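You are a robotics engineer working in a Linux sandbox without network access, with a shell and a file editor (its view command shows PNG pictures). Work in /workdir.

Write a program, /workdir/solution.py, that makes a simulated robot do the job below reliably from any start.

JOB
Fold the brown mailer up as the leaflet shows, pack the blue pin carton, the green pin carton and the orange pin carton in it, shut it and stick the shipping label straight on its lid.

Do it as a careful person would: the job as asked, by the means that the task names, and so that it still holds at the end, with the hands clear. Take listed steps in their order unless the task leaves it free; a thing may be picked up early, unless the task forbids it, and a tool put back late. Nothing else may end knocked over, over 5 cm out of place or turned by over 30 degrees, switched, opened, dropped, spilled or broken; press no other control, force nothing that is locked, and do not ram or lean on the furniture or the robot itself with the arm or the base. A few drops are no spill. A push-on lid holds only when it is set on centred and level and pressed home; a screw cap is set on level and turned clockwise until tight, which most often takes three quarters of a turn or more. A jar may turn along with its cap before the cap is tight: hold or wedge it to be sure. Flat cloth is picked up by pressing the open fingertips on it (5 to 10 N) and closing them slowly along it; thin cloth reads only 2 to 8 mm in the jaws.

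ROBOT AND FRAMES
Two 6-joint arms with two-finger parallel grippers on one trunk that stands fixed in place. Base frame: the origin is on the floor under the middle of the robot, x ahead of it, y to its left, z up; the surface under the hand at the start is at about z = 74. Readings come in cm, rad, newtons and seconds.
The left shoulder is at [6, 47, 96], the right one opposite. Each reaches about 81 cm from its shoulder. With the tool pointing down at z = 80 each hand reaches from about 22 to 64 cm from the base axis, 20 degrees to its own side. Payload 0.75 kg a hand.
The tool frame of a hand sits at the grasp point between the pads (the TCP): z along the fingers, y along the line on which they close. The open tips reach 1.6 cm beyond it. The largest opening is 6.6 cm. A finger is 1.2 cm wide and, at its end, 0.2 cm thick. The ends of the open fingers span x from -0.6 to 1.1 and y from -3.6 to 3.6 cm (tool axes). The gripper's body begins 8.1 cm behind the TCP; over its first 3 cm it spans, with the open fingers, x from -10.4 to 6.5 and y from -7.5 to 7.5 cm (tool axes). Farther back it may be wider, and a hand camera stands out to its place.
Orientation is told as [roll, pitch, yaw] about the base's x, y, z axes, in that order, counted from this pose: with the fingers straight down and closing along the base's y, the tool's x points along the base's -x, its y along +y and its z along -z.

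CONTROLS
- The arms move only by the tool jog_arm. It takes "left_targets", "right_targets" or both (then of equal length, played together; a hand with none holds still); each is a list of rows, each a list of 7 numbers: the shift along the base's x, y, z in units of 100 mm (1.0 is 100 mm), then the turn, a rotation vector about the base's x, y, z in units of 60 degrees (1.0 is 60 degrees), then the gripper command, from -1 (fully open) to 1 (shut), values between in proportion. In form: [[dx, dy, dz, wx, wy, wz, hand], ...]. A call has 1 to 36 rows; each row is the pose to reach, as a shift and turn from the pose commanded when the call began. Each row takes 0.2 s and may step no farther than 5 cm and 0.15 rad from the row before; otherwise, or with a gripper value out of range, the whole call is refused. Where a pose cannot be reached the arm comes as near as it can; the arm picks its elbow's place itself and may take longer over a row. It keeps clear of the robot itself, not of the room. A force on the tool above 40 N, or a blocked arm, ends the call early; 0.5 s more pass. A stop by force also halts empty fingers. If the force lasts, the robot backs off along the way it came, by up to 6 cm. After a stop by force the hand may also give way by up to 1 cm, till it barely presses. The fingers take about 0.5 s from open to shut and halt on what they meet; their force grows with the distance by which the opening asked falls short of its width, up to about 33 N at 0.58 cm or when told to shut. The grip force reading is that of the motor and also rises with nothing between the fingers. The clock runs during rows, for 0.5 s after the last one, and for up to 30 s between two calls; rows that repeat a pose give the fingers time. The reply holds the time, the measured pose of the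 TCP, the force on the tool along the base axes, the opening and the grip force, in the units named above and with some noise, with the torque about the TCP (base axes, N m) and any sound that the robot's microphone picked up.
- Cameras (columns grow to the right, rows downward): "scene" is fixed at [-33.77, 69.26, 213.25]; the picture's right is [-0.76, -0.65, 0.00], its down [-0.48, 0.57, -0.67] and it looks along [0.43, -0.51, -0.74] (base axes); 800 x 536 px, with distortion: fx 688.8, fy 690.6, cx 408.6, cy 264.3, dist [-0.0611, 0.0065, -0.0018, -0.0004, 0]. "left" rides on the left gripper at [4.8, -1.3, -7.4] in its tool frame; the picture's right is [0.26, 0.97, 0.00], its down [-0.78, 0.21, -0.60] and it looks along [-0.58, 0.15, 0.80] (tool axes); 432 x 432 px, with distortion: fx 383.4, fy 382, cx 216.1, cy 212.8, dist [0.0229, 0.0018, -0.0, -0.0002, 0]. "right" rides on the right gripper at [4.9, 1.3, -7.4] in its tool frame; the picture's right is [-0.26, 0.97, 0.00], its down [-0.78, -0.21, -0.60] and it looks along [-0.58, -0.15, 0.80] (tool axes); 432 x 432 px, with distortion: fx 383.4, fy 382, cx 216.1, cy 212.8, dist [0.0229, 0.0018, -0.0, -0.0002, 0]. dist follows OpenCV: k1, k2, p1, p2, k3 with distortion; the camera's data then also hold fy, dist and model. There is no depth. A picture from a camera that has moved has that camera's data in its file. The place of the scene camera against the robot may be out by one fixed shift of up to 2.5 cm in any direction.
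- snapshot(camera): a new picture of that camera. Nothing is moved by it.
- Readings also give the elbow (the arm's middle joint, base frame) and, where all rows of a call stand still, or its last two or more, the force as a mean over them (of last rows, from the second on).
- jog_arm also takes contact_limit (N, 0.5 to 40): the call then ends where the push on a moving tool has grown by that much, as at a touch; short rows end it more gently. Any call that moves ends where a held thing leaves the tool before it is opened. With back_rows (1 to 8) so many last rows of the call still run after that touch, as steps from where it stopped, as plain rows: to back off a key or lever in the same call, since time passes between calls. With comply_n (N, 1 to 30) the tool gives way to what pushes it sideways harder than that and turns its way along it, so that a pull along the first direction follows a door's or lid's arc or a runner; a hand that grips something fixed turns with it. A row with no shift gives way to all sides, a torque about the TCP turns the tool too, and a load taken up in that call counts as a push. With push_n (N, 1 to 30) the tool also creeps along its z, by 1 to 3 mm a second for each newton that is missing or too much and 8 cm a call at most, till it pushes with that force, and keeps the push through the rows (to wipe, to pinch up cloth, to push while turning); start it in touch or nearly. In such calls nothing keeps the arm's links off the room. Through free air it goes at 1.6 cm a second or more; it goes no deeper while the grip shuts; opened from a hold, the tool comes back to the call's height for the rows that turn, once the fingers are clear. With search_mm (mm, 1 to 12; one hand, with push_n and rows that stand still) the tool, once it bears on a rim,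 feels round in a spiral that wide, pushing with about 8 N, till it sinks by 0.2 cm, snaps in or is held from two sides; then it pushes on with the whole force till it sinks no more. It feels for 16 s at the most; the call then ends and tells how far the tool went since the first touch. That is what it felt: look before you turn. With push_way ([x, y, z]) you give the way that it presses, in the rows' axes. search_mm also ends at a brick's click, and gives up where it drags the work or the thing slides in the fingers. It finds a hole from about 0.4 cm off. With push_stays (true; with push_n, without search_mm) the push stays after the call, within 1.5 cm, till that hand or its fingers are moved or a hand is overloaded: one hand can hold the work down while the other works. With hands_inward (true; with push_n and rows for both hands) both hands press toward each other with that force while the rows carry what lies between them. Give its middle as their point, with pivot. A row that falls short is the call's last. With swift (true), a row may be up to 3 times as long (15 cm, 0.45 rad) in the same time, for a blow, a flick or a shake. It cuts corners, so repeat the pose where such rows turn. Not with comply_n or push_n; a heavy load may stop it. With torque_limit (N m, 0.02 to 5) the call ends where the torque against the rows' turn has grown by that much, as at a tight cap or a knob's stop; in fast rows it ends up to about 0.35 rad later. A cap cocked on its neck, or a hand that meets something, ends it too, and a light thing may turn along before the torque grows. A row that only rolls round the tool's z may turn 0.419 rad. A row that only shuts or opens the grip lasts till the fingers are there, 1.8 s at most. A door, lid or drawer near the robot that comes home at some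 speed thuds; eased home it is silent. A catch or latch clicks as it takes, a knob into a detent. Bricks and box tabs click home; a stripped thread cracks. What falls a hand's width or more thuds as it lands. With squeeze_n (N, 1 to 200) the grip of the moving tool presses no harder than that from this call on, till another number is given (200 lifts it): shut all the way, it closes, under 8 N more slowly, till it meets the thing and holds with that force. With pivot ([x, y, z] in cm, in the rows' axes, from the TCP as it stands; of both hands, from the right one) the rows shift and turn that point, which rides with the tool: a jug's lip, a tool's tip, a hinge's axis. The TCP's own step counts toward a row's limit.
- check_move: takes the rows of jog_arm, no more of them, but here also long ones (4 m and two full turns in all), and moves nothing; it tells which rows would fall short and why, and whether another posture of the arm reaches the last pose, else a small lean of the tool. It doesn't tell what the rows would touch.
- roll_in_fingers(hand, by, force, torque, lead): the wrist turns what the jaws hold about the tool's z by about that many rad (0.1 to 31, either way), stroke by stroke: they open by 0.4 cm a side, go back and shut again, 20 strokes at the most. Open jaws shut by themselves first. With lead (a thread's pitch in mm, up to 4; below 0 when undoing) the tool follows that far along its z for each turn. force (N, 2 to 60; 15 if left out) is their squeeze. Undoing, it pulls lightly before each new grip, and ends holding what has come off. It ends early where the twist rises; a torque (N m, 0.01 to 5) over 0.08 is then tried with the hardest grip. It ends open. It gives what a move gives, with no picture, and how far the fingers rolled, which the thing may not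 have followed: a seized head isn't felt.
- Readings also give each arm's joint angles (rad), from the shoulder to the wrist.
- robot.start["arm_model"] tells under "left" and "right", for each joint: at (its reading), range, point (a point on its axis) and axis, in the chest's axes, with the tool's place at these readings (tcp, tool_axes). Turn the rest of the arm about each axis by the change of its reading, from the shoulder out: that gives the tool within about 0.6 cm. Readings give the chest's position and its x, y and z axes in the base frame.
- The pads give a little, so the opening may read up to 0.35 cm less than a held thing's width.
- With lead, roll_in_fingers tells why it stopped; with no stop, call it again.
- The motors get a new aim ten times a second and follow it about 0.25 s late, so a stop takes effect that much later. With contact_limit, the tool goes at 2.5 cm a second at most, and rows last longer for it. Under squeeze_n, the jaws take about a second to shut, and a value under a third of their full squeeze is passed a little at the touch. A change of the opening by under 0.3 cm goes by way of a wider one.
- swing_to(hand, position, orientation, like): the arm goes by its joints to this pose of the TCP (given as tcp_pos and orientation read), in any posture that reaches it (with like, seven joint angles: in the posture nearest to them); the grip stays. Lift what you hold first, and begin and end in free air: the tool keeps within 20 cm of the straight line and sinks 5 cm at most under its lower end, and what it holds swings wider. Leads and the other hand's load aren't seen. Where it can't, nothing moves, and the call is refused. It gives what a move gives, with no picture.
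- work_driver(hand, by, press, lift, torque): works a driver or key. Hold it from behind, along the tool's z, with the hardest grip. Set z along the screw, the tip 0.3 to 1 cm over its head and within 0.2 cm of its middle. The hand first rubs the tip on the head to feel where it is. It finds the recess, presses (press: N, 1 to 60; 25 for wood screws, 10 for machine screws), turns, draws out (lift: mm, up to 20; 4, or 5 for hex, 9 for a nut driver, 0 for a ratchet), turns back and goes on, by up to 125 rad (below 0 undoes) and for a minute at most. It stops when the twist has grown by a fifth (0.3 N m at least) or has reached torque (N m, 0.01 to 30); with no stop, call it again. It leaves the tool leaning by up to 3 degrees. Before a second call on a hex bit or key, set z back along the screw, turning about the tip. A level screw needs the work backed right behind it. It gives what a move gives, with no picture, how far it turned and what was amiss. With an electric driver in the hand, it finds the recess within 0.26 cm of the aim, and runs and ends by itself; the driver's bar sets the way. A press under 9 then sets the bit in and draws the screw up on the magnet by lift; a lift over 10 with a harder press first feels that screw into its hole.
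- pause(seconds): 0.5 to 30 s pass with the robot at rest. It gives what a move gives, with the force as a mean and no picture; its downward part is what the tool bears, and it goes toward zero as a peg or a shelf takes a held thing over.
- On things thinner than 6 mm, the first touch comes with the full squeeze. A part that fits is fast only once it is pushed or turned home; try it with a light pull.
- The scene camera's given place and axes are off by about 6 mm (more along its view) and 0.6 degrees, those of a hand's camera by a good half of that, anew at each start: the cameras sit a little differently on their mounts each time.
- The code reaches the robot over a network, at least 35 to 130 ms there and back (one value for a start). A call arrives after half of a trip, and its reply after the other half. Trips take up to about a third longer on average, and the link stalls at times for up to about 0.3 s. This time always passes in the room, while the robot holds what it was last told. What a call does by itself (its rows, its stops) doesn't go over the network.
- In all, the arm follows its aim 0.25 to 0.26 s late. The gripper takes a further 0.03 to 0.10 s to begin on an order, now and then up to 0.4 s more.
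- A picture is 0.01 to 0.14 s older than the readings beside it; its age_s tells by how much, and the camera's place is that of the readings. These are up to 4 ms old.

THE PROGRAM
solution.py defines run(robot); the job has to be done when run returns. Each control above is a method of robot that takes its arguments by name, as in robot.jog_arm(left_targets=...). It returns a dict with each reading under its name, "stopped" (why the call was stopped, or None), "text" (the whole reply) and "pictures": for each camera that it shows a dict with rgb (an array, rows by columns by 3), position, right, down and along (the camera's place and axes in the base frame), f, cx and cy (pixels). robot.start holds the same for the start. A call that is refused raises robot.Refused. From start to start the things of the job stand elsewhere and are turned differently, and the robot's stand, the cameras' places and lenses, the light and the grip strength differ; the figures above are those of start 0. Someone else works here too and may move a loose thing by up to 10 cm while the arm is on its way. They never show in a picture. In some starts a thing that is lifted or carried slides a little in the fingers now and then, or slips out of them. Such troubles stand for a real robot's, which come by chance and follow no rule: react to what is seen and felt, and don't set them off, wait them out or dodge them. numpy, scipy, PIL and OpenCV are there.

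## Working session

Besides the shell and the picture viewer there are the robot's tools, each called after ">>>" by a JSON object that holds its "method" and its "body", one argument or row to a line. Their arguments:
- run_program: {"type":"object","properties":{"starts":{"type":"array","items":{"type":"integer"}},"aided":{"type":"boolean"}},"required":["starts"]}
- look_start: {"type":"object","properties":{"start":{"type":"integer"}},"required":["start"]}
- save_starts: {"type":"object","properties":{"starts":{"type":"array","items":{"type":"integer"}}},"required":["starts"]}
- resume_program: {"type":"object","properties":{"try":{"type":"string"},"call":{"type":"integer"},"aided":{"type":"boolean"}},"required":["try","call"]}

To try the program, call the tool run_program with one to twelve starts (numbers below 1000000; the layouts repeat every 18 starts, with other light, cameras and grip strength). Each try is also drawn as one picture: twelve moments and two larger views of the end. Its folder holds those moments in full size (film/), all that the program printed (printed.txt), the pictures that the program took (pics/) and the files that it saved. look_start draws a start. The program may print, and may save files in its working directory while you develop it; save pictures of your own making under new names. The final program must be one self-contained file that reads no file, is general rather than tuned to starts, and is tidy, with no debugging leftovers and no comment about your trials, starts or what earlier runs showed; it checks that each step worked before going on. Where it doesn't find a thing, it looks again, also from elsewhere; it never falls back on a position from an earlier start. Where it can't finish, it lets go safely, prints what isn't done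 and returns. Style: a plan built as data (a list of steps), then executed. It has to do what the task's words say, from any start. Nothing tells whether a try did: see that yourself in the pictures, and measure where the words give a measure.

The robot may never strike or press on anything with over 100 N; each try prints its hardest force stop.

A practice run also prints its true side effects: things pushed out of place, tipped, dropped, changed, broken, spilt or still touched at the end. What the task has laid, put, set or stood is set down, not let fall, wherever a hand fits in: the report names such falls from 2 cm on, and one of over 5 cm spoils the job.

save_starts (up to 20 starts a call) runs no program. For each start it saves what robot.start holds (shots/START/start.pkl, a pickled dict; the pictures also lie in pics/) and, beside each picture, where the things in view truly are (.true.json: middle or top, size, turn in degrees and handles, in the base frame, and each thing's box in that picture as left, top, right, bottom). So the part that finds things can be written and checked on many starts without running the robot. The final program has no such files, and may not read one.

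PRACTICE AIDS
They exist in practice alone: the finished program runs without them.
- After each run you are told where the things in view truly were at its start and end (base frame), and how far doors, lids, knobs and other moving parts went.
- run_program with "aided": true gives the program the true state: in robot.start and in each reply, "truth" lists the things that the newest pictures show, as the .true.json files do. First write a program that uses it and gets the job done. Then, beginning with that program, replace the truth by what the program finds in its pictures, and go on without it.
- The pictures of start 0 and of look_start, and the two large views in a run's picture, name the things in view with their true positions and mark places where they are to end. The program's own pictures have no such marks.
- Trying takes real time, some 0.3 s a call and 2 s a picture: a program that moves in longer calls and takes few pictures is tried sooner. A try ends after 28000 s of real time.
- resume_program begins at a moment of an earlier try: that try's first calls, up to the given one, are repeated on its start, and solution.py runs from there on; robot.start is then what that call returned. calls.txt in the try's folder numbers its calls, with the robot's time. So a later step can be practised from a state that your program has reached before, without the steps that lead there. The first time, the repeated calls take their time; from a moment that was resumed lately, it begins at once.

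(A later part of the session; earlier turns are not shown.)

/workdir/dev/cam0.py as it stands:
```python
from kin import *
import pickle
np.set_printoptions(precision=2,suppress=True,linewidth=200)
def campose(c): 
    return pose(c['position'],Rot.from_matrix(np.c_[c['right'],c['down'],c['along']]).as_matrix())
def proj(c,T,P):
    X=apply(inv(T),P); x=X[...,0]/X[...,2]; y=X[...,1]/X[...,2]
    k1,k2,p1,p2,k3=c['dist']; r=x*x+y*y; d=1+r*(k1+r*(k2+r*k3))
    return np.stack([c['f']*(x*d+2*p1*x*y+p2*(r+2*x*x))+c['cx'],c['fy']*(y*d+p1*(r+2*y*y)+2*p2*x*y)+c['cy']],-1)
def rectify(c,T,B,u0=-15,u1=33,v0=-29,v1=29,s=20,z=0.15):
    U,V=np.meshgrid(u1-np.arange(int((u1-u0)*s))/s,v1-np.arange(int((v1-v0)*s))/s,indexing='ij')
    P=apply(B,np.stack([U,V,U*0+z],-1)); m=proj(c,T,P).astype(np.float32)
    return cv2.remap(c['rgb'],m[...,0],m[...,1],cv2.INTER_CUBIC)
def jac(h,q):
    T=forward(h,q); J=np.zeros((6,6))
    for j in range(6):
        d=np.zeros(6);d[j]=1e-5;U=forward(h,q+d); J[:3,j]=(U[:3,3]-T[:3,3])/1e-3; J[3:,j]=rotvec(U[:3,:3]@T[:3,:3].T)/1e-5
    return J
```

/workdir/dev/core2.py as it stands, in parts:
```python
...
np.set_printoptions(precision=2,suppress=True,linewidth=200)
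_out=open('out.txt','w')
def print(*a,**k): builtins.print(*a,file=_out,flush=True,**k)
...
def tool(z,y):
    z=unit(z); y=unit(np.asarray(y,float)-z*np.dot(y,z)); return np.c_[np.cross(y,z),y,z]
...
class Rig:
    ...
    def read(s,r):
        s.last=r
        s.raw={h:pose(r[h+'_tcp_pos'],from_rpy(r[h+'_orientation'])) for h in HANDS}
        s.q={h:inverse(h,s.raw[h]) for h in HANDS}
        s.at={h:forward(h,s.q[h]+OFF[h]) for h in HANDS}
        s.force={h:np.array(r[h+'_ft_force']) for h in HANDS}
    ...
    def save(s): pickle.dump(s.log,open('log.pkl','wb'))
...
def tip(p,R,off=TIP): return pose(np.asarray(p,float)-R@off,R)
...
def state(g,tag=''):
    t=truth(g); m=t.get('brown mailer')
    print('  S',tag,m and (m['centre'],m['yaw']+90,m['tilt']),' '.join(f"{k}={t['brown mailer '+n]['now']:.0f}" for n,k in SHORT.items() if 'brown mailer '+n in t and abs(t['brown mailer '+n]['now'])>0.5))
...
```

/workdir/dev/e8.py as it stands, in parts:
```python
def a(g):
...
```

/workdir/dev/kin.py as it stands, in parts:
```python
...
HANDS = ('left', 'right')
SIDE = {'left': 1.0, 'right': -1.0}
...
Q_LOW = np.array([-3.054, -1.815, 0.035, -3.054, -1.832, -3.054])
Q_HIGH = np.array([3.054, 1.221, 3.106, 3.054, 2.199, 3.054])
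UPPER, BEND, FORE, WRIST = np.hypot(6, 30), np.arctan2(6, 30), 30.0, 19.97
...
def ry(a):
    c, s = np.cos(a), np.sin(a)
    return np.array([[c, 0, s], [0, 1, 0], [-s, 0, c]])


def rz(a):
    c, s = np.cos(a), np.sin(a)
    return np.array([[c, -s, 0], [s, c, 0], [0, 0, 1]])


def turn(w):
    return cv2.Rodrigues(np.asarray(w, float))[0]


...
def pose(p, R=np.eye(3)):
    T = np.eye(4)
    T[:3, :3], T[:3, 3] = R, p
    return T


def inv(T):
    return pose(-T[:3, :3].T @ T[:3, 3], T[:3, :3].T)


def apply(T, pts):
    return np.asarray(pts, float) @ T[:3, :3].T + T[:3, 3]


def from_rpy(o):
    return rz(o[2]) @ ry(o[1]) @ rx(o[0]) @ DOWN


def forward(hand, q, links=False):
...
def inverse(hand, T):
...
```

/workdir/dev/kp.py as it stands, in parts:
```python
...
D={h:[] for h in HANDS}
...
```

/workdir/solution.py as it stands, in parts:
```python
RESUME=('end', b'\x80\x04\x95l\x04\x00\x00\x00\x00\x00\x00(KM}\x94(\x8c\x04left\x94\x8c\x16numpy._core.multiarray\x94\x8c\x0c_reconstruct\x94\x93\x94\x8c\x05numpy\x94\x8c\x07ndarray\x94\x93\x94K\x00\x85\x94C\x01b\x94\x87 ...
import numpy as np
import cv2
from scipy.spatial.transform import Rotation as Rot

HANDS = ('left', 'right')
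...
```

View /workdir/pics/a.png

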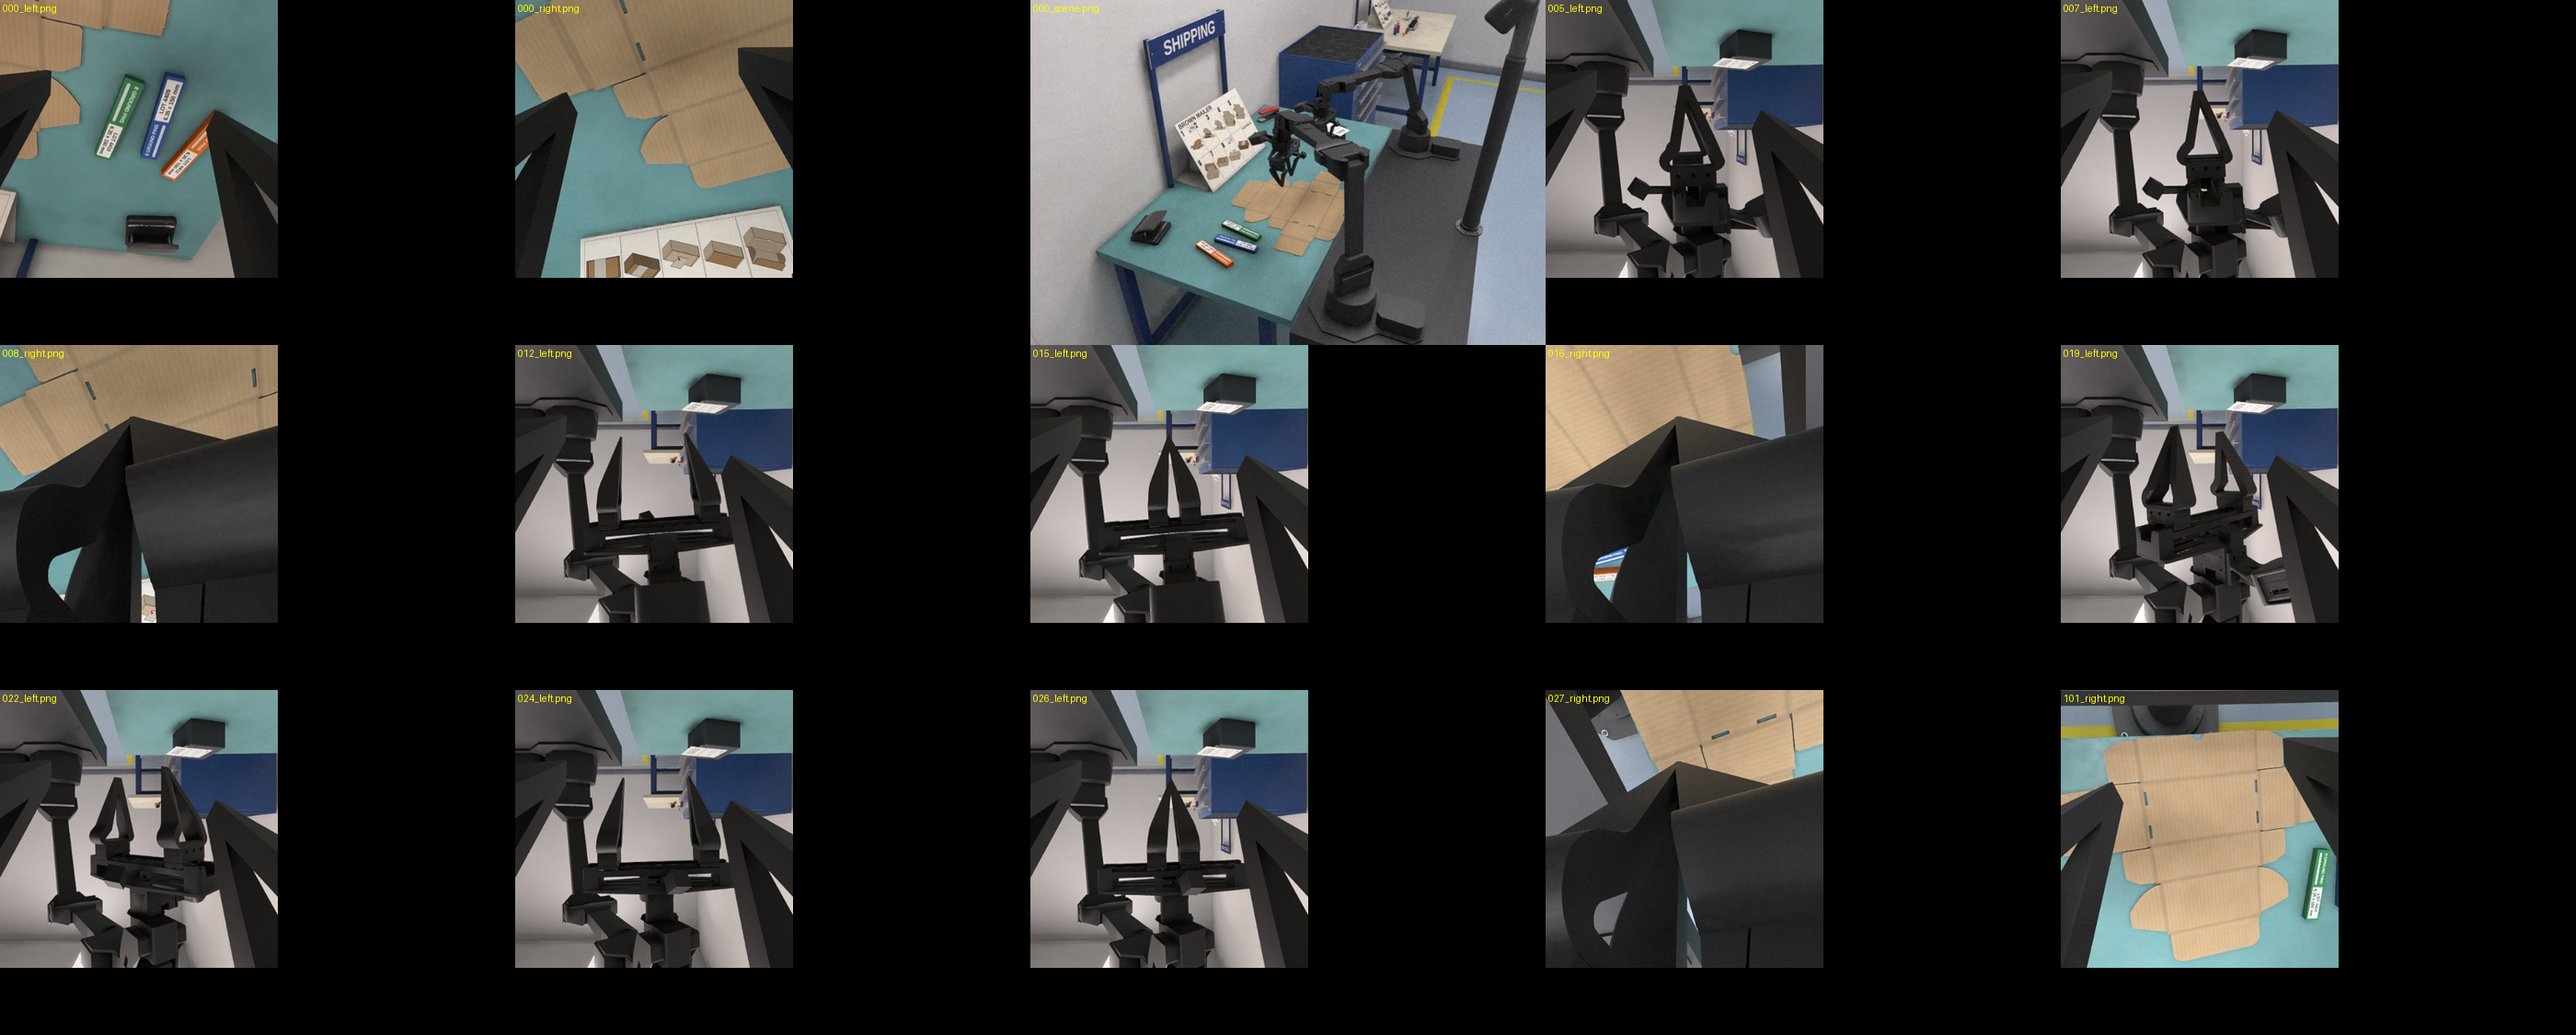

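```bash
cd /workdir/dev; cat > grid.py <<'EOF'
from cam0 import *
from PIL import Image
log=pickle.load(open('../runs/003_start7/log.pkl','rb'))
OFF={'right':np.radians([-1.2,0.5,-1.0,3.2,-0.7,1.2]),'left':np.radians([0,-0.6,1.2,0,-1.0,-1.0])}
S=[r for k,c,r in log if k=='snap' and 'left' in r['pictures']][:8]
ims=[]
for i,axis in ((1,0),(3,1),(7,1)):
    r=S[i]; c=r['pictures']['left']
    raw={h:pose(r[h+'_tcp_pos'],from_rpy(r[h+'_orientation'])) for h in HANDS}
    at={h:forward(h,inverse(h,raw[h])+OFF[h]) for h in HANDS}
    C=at['left']@inv(raw['left'])@campose(c); s=22
    A,Z=np.meshgrid(-13+np.arange(26*s)/s,-24+np.arange(28*s)/s)
    P=np.zeros(A.shape+(3,)); P[...,axis]=A; P[...,2]=Z
    m=proj(c,C,apply(at['right'],P)).astype(np.float32)
    im=cv2.remap(c['rgb'],m[...,0],m[...,1],cv2.INTER_CUBIC); im=(255*(im/255.)**0.5).astype(np.uint8)
    for k in range(-12,13,2): cv2.line(im,((k+13)*s,0),((k+13)*s,2000),(255,0,0) if k%10==0 else (255,255,0),1)
    for k in range(-24,4,2): cv2.line(im,(0,(k+24)*s),(2000,(k+24)*s),(255,0,0) if k%10==0 else (255,255,0),1)
    ims.append(im); print(apply(inv(at['right']),C[:3,3]))
Image.fromarray(np.hstack(ims)).save('../pics/a.png')
EOF
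python3 grid.py
```

```text
[ 1.83 26.1  -2.26]
[-25.87   1.72  -2.58]
[26.04 -1.65 -3.34]
```

View /workdir/pics/a.png

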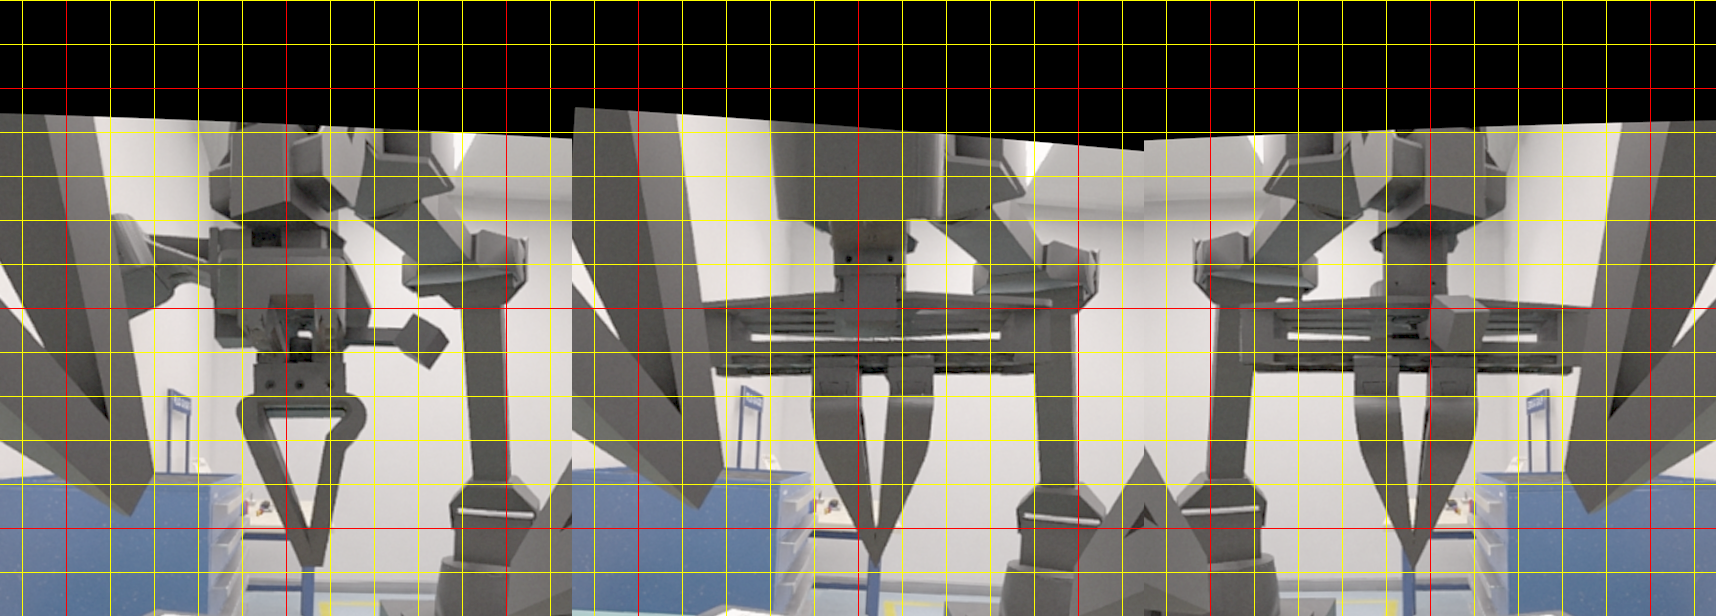

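```bash
cd /workdir/dev; cat > lay.py <<'EOF'
from kin import *
import json,glob
from PIL import Image
half=[(-12.95,0),(-12.95,10.55),(-12.75,13.3),(-11.3,15.75),(-5.8,15.75),(-5.35,26.0),(5.35,26.0),(5.8,15.75),(11.3,15.75),(12.75,13.3),(12.75,10.55),(15.4,14.1),(17.9,16.05),(20.9,16.05),(23.1,9.7),(30.4,9.2),(30.4,0)]
poly=np.array(half+[(u,-v) for u,v in half[::-1]])
tiles=[];s=3
for k in range(18):
    T={}
    for f in glob.glob(f'../shots/{k}/**/*.true.json',recursive=True):
        d=json.load(open(f)); d=d if isinstance(d,list) else d.get('things',d)
        for t in d: T[t['name']]=t
    im=np.full((80*s,150*s,3),255,np.uint8)
    px=lambda P: np.round(np.c_[(75-P[:,1])*s,(85-P[:,0])*s]).astype(np.int32)
    for x in range(10,81,10): cv2.line(im,*map(tuple,px(np.array([[x,-75],[x,75]]))),(220,220,220))
    for y in range(-70,71,10): cv2.line(im,*map(tuple,px(np.array([[5,y],[85,y]]))),(220,220,220) if y else (150,150,150))
    cv2.line(im,*map(tuple,px(np.array([[19,-60],[19,60]]))),(0,0,0))
    for n,t in T.items():
        if 'size' not in t or 'centre' not in t: continue
        R=rz(np.radians(t['yaw']+(90 if n=='brown mailer' else 0)))[:2,:2]; a,b=t['size'][:2]
        P=poly if n=='brown mailer' else np.array([[a,b],[a,-b],[-a,-b],[-a,b]])/2
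        col={'brown':(200,150,100),'blue':(0,0,255),'green':(0,160,0),'orange':(255,130,0),'shipping':(200,200,0),'label':(60,60,60)}.get(n.split()[0],(255,0,255))
        cv2.polylines(im,[px(P@R.T+t['centre'][:2])],True,col,2)
    cv2.putText(im,str(k),(5,20),0,0.7,(255,0,0),2); cv2.rectangle(im,(0,0),(im.shape[1]-1,im.shape[0]-1),(0,0,0)); tiles.append(im)
    if k==0: print([n for n in T if 'mailer' not in n])
tiles+=[tiles[0]*0]*2
Image.fromarray(np.vstack([np.hstack(tiles[i:i+4]) for i in range(0,20,4)])).save('../pics/a.png')
EOF
python3 lay.py
```

```text
['blue pin carton', 'green pin carton', 'orange pin carton', 'shipping label']
```

View /workdir/pics/a.png

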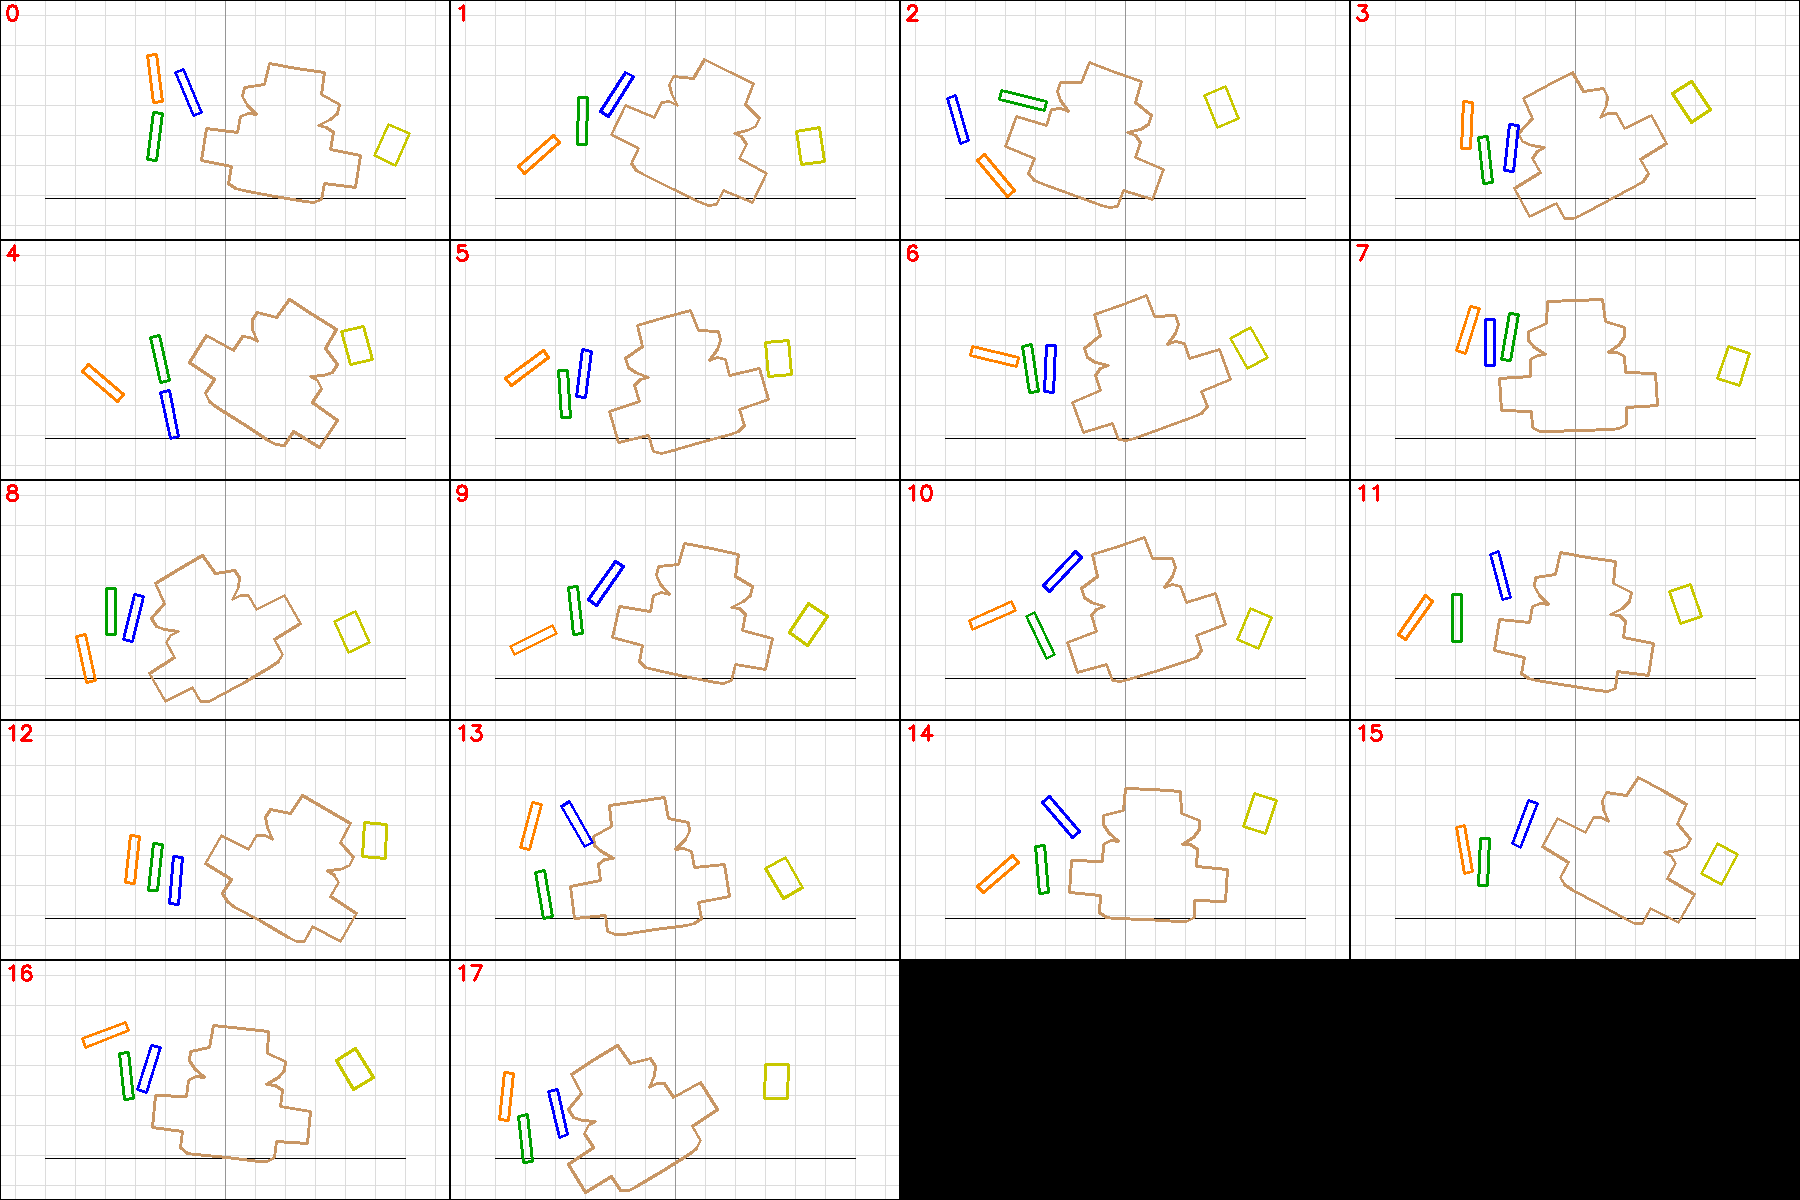

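```bash
cd /workdir/dev; cat > model.py <<'EOF'


def mirrored(half):
    return half + [(u, -v) for u, v in half[::-1]]


def mailer_panels():
    """Name -> (parent, point on the crease, crease axis, outline) in the flat blank: u toward the lid, v to the left."""
    panels = {
        'base': (None, (0, 0), (0, 1), mirrored([(-5.65, 10.82), (5.65, 10.82)])),
        'front': ('base', (-5.65, 0), (0, 1), mirrored([(-12.95, 10.52), (-5.65, 10.52)])),
        'back': ('base', (5.65, 0), (0, -1), mirrored([(5.65, 10.52), (12.96, 10.52)])),
        'lid': ('back', (12.96, 0), (0, -1), mirrored([(12.96, 9.65), (23.88, 9.65)])),
        'tuck': ('lid', (23.88, 0), (0, -1), mirrored([(23.88, 9.17), (28.2, 9.17), (29.3, 8.88), (30.1, 8.07), (30.4, 6.97)]))}
    ear = [(5.98, 10.49), (5.98, 15.35), (6.35, 15.73), (11.15, 15.73), (12.55, 13.4), (12.75, 10.49)]
    wing = [(13.25, 9.7), (13.5, 11.2), (14.1, 12.6), (15.0, 13.85), (16.3, 15.0), (17.8, 16.05), (20.95, 16.05), (23.1, 9.7)]
    for hand, s in SIDE.items():
        for name, parent, v0, outline in (
                ('front ear', 'front', 10.49, [(-u, v) for u, v in ear[::-1]]), ('back ear', 'back', 10.49, ear), ('wing', 'lid', 9.7, wing),
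                ('outer', 'base', 10.82, [(-5.82, 10.82), (-5.82, 18.13), (5.82, 18.13), (5.82, 10.82)]),
                ('top', hand + ' outer', 18.13, [(-5.4, 18.13), (-5.4, 18.82), (5.4, 18.82), (5.4, 18.13)]),
                ('inner', hand + ' top', 18.82, [(-5.37, 18.82), (-5.12, 25.97), (5.12, 25.97), (5.37, 18.82)])):
            panels[hand + ' ' + name] = (parent, (0, s * v0), (s, 0), [(u, s * v) for u, v in outline][::int(s)])
    return panels


PANELS = mailer_panels()
CARD = 0.3


def panel_frames(folds):
    """For each panel, the motion from the flat blank to its place when the creases stand at these angles (degrees)."""
    frames = {}
    for name, (parent, point, axis, _) in PANELS.items():
        R, p = turn(np.radians(folds.get(name, 0.0)) * np.r_[axis, 0.0]), np.r_[point, CARD / 2]
        frames[name] = frames.get(parent, np.eye(4)) @ pose(p - R @ p, R)
    return frames
EOF
cat > dz.py <<'EOF'
import sys; RESUME=None
exec(open('/workdir/dev/kin.py').read()+open('/workdir/dev/model.py').read()+open('/workdir/dev/core2.py').read().replace("open('out.txt','w')","sys.stdout"))
from PIL import Image
def loft(secs,n=7):
    P=[]
    for (z0,*a),(z1,*b) in zip(secs,secs[1:]):
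        for t in np.linspace(0,1,int(abs(z1-z0)/0.5)+2):
            x0,x1,y0,y1=np.array(a)+t*(np.array(b)-a); z=z0+t*(z1-z0)
            xs=np.linspace(x0,x1,int((x1-x0)/0.6)+2); ys=np.linspace(y0,y1,int((y1-y0)/0.6)+2)
            P+=[(x,y,z) for x in xs for y in ys if t in(0,1) or x in(x0,x1) or y in(y0,y1)]
    return np.array(P)
FING=loft([(1.6,0,1.05,0,0.2),(-0.5,-0.9,1.4,0.1,1.1),(-3.8,-2.4,2.0,0.35,2.5),(-5.3,-2.9,2.9,0.45,2.6),(-7,-2,2,0.6,2.6)])
BODY=np.r_[loft([(-7,-2,2,-7.5,7.5),(-10.5,-2.8,2.8,-7.5,7.5)]),loft([(-7.2,2.8,6.6,-2.5,2.5),(-9.7,2.8,6.6,-2.5,2.5)]),loft([(-10.5,-3.8,2.8,-1.8,1.8),(-13.6,-3.8,2.5,-1.8,1.8),(-14,-3.6,3.6,-3.7,3.7),(-23,-3.6,3.6,-3.7,3.7)]),loft([(-9.6,-10.4,-3.8,-2.2,2.2),(-14.3,-10.4,-3.8,-2.2,2.2)])]
def hand(T,w): return apply(T,np.r_[FING+[0,w/2,0],FING*[1,-1,1]-[0,w/2,0],BODY])
PART=np.array(['tip' if z>-0.6 else 'finger' for z in FING[:,2]]*2+['cam' if x>2.81 and z>-10 else 'stub' if x<-3.81 else 'rail' if z>-10.6 else 'wrist' for x,y,z in BODY])
def pdist(Q,poly):
    poly=np.array(poly); d=np.roll(poly,-1,0)-poly; n=np.c_[-d[:,1],d[:,0]]/np.linalg.norm(d,axis=1)[:,None]
    if (n*(poly.mean(0)-poly)).sum()>0: n=-n
    e=np.maximum((Q[:,:2]@n.T-(n*poly).sum(1)).max(1),0)
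    return np.hypot(e,np.maximum(np.abs(Q[:,2]-0.15)-0.15,0))
def check(tag,B,folds,lim=0.7,**hands):
    from scipy.spatial import cKDTree
    F=panel_frames(folds); out=[]; PP=[]
    for h,T in hands.items():
        T,w=T if isinstance(T,tuple) else (T,0)
        q=inverse(h,T); d=np.linalg.norm(T[:3,3]-T[:3,2]*WRIST-[6,47*SIDE[h],96])
        o=f'{h[0]} d={d:.0f}'
        if q is None: o+=' UNREACH'
        else:
            o+=f' q3={np.degrees(q[3]):.0f} q4={np.degrees(q[4]):.0f} q5={np.degrees(q[5]):.0f}'
            if (q<Q_LOW+0.05).any() or (q>Q_HIGH-0.05).any(): o+=' LIMIT'
        P=hand(T,w); PP.append(P); m=PART!='tip'
        def rep(n,D):
            i=np.argmin(np.where(m,D,99)); return f' [{n}:{PART[i]} {D[i]:.1f}]' if D[i]<lim else ''
        o+=rep('table',P[:,2]-74)+rep('plate',np.hypot(np.maximum(P[:,0]-19,0),np.maximum(P[:,2]-83,0))-0.5)
        for n,M in F.items(): o+=rep(n,pdist(apply(inv(B@M),P),PANELS[n][3]))
        out.append(o)
    if len(PP)==2: out.append(f'gap {cKDTree(PP[0]).query(PP[1])[0].min():.1f}')
    print(tag,' | '.join(out))
def draw(B,folds,**hands):
    F=panel_frames(folds); ims=[]
    for az,el in ((180,89),(180,0),(-90,0),(215,30)):
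        R=(rz(np.radians(az))@ry(-np.radians(el))); V=np.array([R[:,1],-R[:,2],R[:,0]]); im=np.full((400,450,3),255,np.uint8)
        pr=lambda P:((P-B[:3,3]-[0,0,7])@V.T*[8,8,1]+[225,220,0])
        for h,T in hands.items():
            T,w=T if isinstance(T,tuple) else (T,0)
            for x,y,z in pr(hand(T,w)): cv2.circle(im,(int(x),int(y)),1,(90,90,255) if h=='left' else (60,160,60),-1)
        for n,M in F.items(): cv2.polylines(im,[pr(apply(B@M,np.c_[PANELS[n][3],[0.15]*len(PANELS[n][3])]))[:,:2].astype(np.int32)],True,(170,80,0),1,cv2.LINE_AA)
        ims.append(im)
    return np.hstack(ims)
def save(ims): Image.fromarray(np.vstack(ims)).save('/workdir/pics/a.png')
EOF
cat > s1.py <<'EOF'
TIPC=np.array([0.5,0,1.6])
def aimed(B,p,z,y,off=TIPC): return B@tip(p,tool(z,y),off)
def sph(az,el):
    """Pointing direction of a tool whose wrist lies at this azimuth (from +u toward +v) and elevation."""
    az,el=np.radians(az),np.radians(el); return -np.array([np.cos(az)*np.cos(el),np.sin(az)*np.cos(el),np.sin(el)])
def cs(a): return np.cos(np.radians(a)),np.sin(np.radians(a))
def tuck_side(B,s,a,r=4.3,dv=0,dz=0):
    c,n=cs(a); return aimed(B,[23.88+r*c,s*(9.17+dv),0.1+r*n+dz],[0.15,-s*0.25,-1],[0,1,0],np.array([1.0,-s*0.2,1.6]))
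def lid_holder(B,s): return aimed(B,[21.5,s*7.5,0.3],[0.35,-s*0.7,-1],[0,1,0])
def tuck_grip(B,s,th,psi,d=3.8,v=3):
    c,n=cs(th); c2,n2=cs(psi); e=np.array([c2,0,n2])
    return aimed(B,np.array([5.65+18.23*c,s*v,0.15+18.23*n])+d*e,-e+[0,-s*0.6,0],-s*np.array([n2,0,-c2]),np.array([0.5,0,1.0]))
def base_holder(B,s,u=-1.5,v=5.5): return aimed(B,[u,s*v,0.3],[0.1,-s*0.15,-1],[0,-1,0])
def flap_holder(B,s): return aimed(B,[1.5,s*13,0.3],[0,-s*1.1,-1],[s,0,0])
def front_push(B,s,a,r,v=-6,dz=0):
    c,n=cs(a); t=10+0.4*min(a,90)
    return aimed(B,[-5.65-r*c-0.1*n,s*v,0.1+r*n-0.1*c+dz],[np.tan(np.radians(t)),-s*0.25,-1],[s,0,0],np.array([0.1,0.2*s,1.6]))
EOF
cat > t1.py <<'EOF'
from dz import *
exec(open('s1.py').read())
B=pose([30,0,74]); ims=[]
for a in (0,60,140): check(f'tuck {a}',B,{'tuck':a},right=tuck_side(B,-1,a),left=lid_holder(B,1))
ims.append(draw(B,{'tuck':a},right=tuck_side(B,-1,a),left=lid_holder(B,1)))
for th,psi in ((0,88),(40,90),(70,90)): check(f'lid {th}',B,{'back':th,'tuck':psi-th},right=(tuck_grip(B,-1,th,psi),0.3),left=base_holder(B,1,-3,3))
ims.append(draw(B,{'back':th,'tuck':psi-th},right=(tuck_grip(B,-1,th,psi),0.3),left=base_holder(B,1,-3,3)))
for th,x in ((100,30),(120,32),(150,41),(88,41)): B=pose([x,0,74]); check(f'lid {th}',B,{'back':th},right=(tuck_grip(B,-1,th,th),0.3))
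for a,r in ((0,7.3),(40,7.3),(80,7.3),(110,6),(150,6)): check(f'front {a}',B,{'back':88,'front':a,'tuck':25},right=front_push(B,-1,a,r),left=flap_holder(B,1))
ims.append(draw(B,{'back':88,'front':a,'tuck':25},right=front_push(B,-1,a,r),left=flap_holder(B,1)))
save(ims)
EOF
python3 t1.py
```

```text
tuck 0 r d=60 q3=8 q4=64 q5=29 LIMIT | l d=49 q3=53 q4=22 q5=-17 | gap 11.6
tuck 60 r d=58 q3=8 q4=61 q5=30 | l d=49 q3=53 q4=22 q5=-17 | gap 10.9
tuck 140 r d=53 q3=8 q4=49 q5=32 | l d=49 q3=53 q4=22 q5=-17 [tuck:finger 0.0] | gap 10.2
lid 0 r d=59 q3=30 q4=62 q5=113 [tuck:finger 0.1] | l d=45 q3=-3 q4=36 q5=-113 [plate:stub 0.4] | gap 16.6
lid 40 r d=56 q3=28 q4=62 q5=117 [tuck:finger 0.1] | l d=45 q3=-3 q4=36 q5=-113 [plate:stub 0.4] | gap 16.4
lid 70 r d=51 q3=27 q4=58 q5=122 [tuck:finger 0.1] | l d=45 q3=-3 q4=36 q5=-113 [plate:stub 0.4] | gap 11.6
lid 100 r d=43 q3=16 q4=39 q5=133 [tuck:finger 0.1]
lid 120 r d=37 q3=-40 q4=21 q5=-175 LIMIT [tuck:finger 0.1]
lid 150 r d=33 q3=-119 q4=46 q5=-102 [plate:rail -0.5] [tuck:finger 0.1]
lid 88 r d=56 q3=27 q4=70 q5=123 [tuck:finger 0.1]
front 0 r d=51 q3=-7 q4=40 q5=-15 [plate:rail -0.5] | l d=41 q3=82 q4=42 q5=-133 | gap 9.6
front 40 r d=50 q3=-32 q4=42 q5=8 [plate:rail -0.5] | l d=41 q3=82 q4=42 q5=-133 | gap 11.5
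front 80 r d=51 q3=-53 q4=47 q5=24 | l d=41 q3=82 q4=42 q5=-133 | gap 10.9
front 110 r d=52 q3=-60 q4=46 q5=27 | l d=41 q3=82 q4=42 q5=-133 | gap 9.0
front 150 r d=53 q3=-60 q4=44 q5=26 | l d=41 q3=82 q4=42 q5=-133 [left front ear:finger 0.1] | gap 6.2
```

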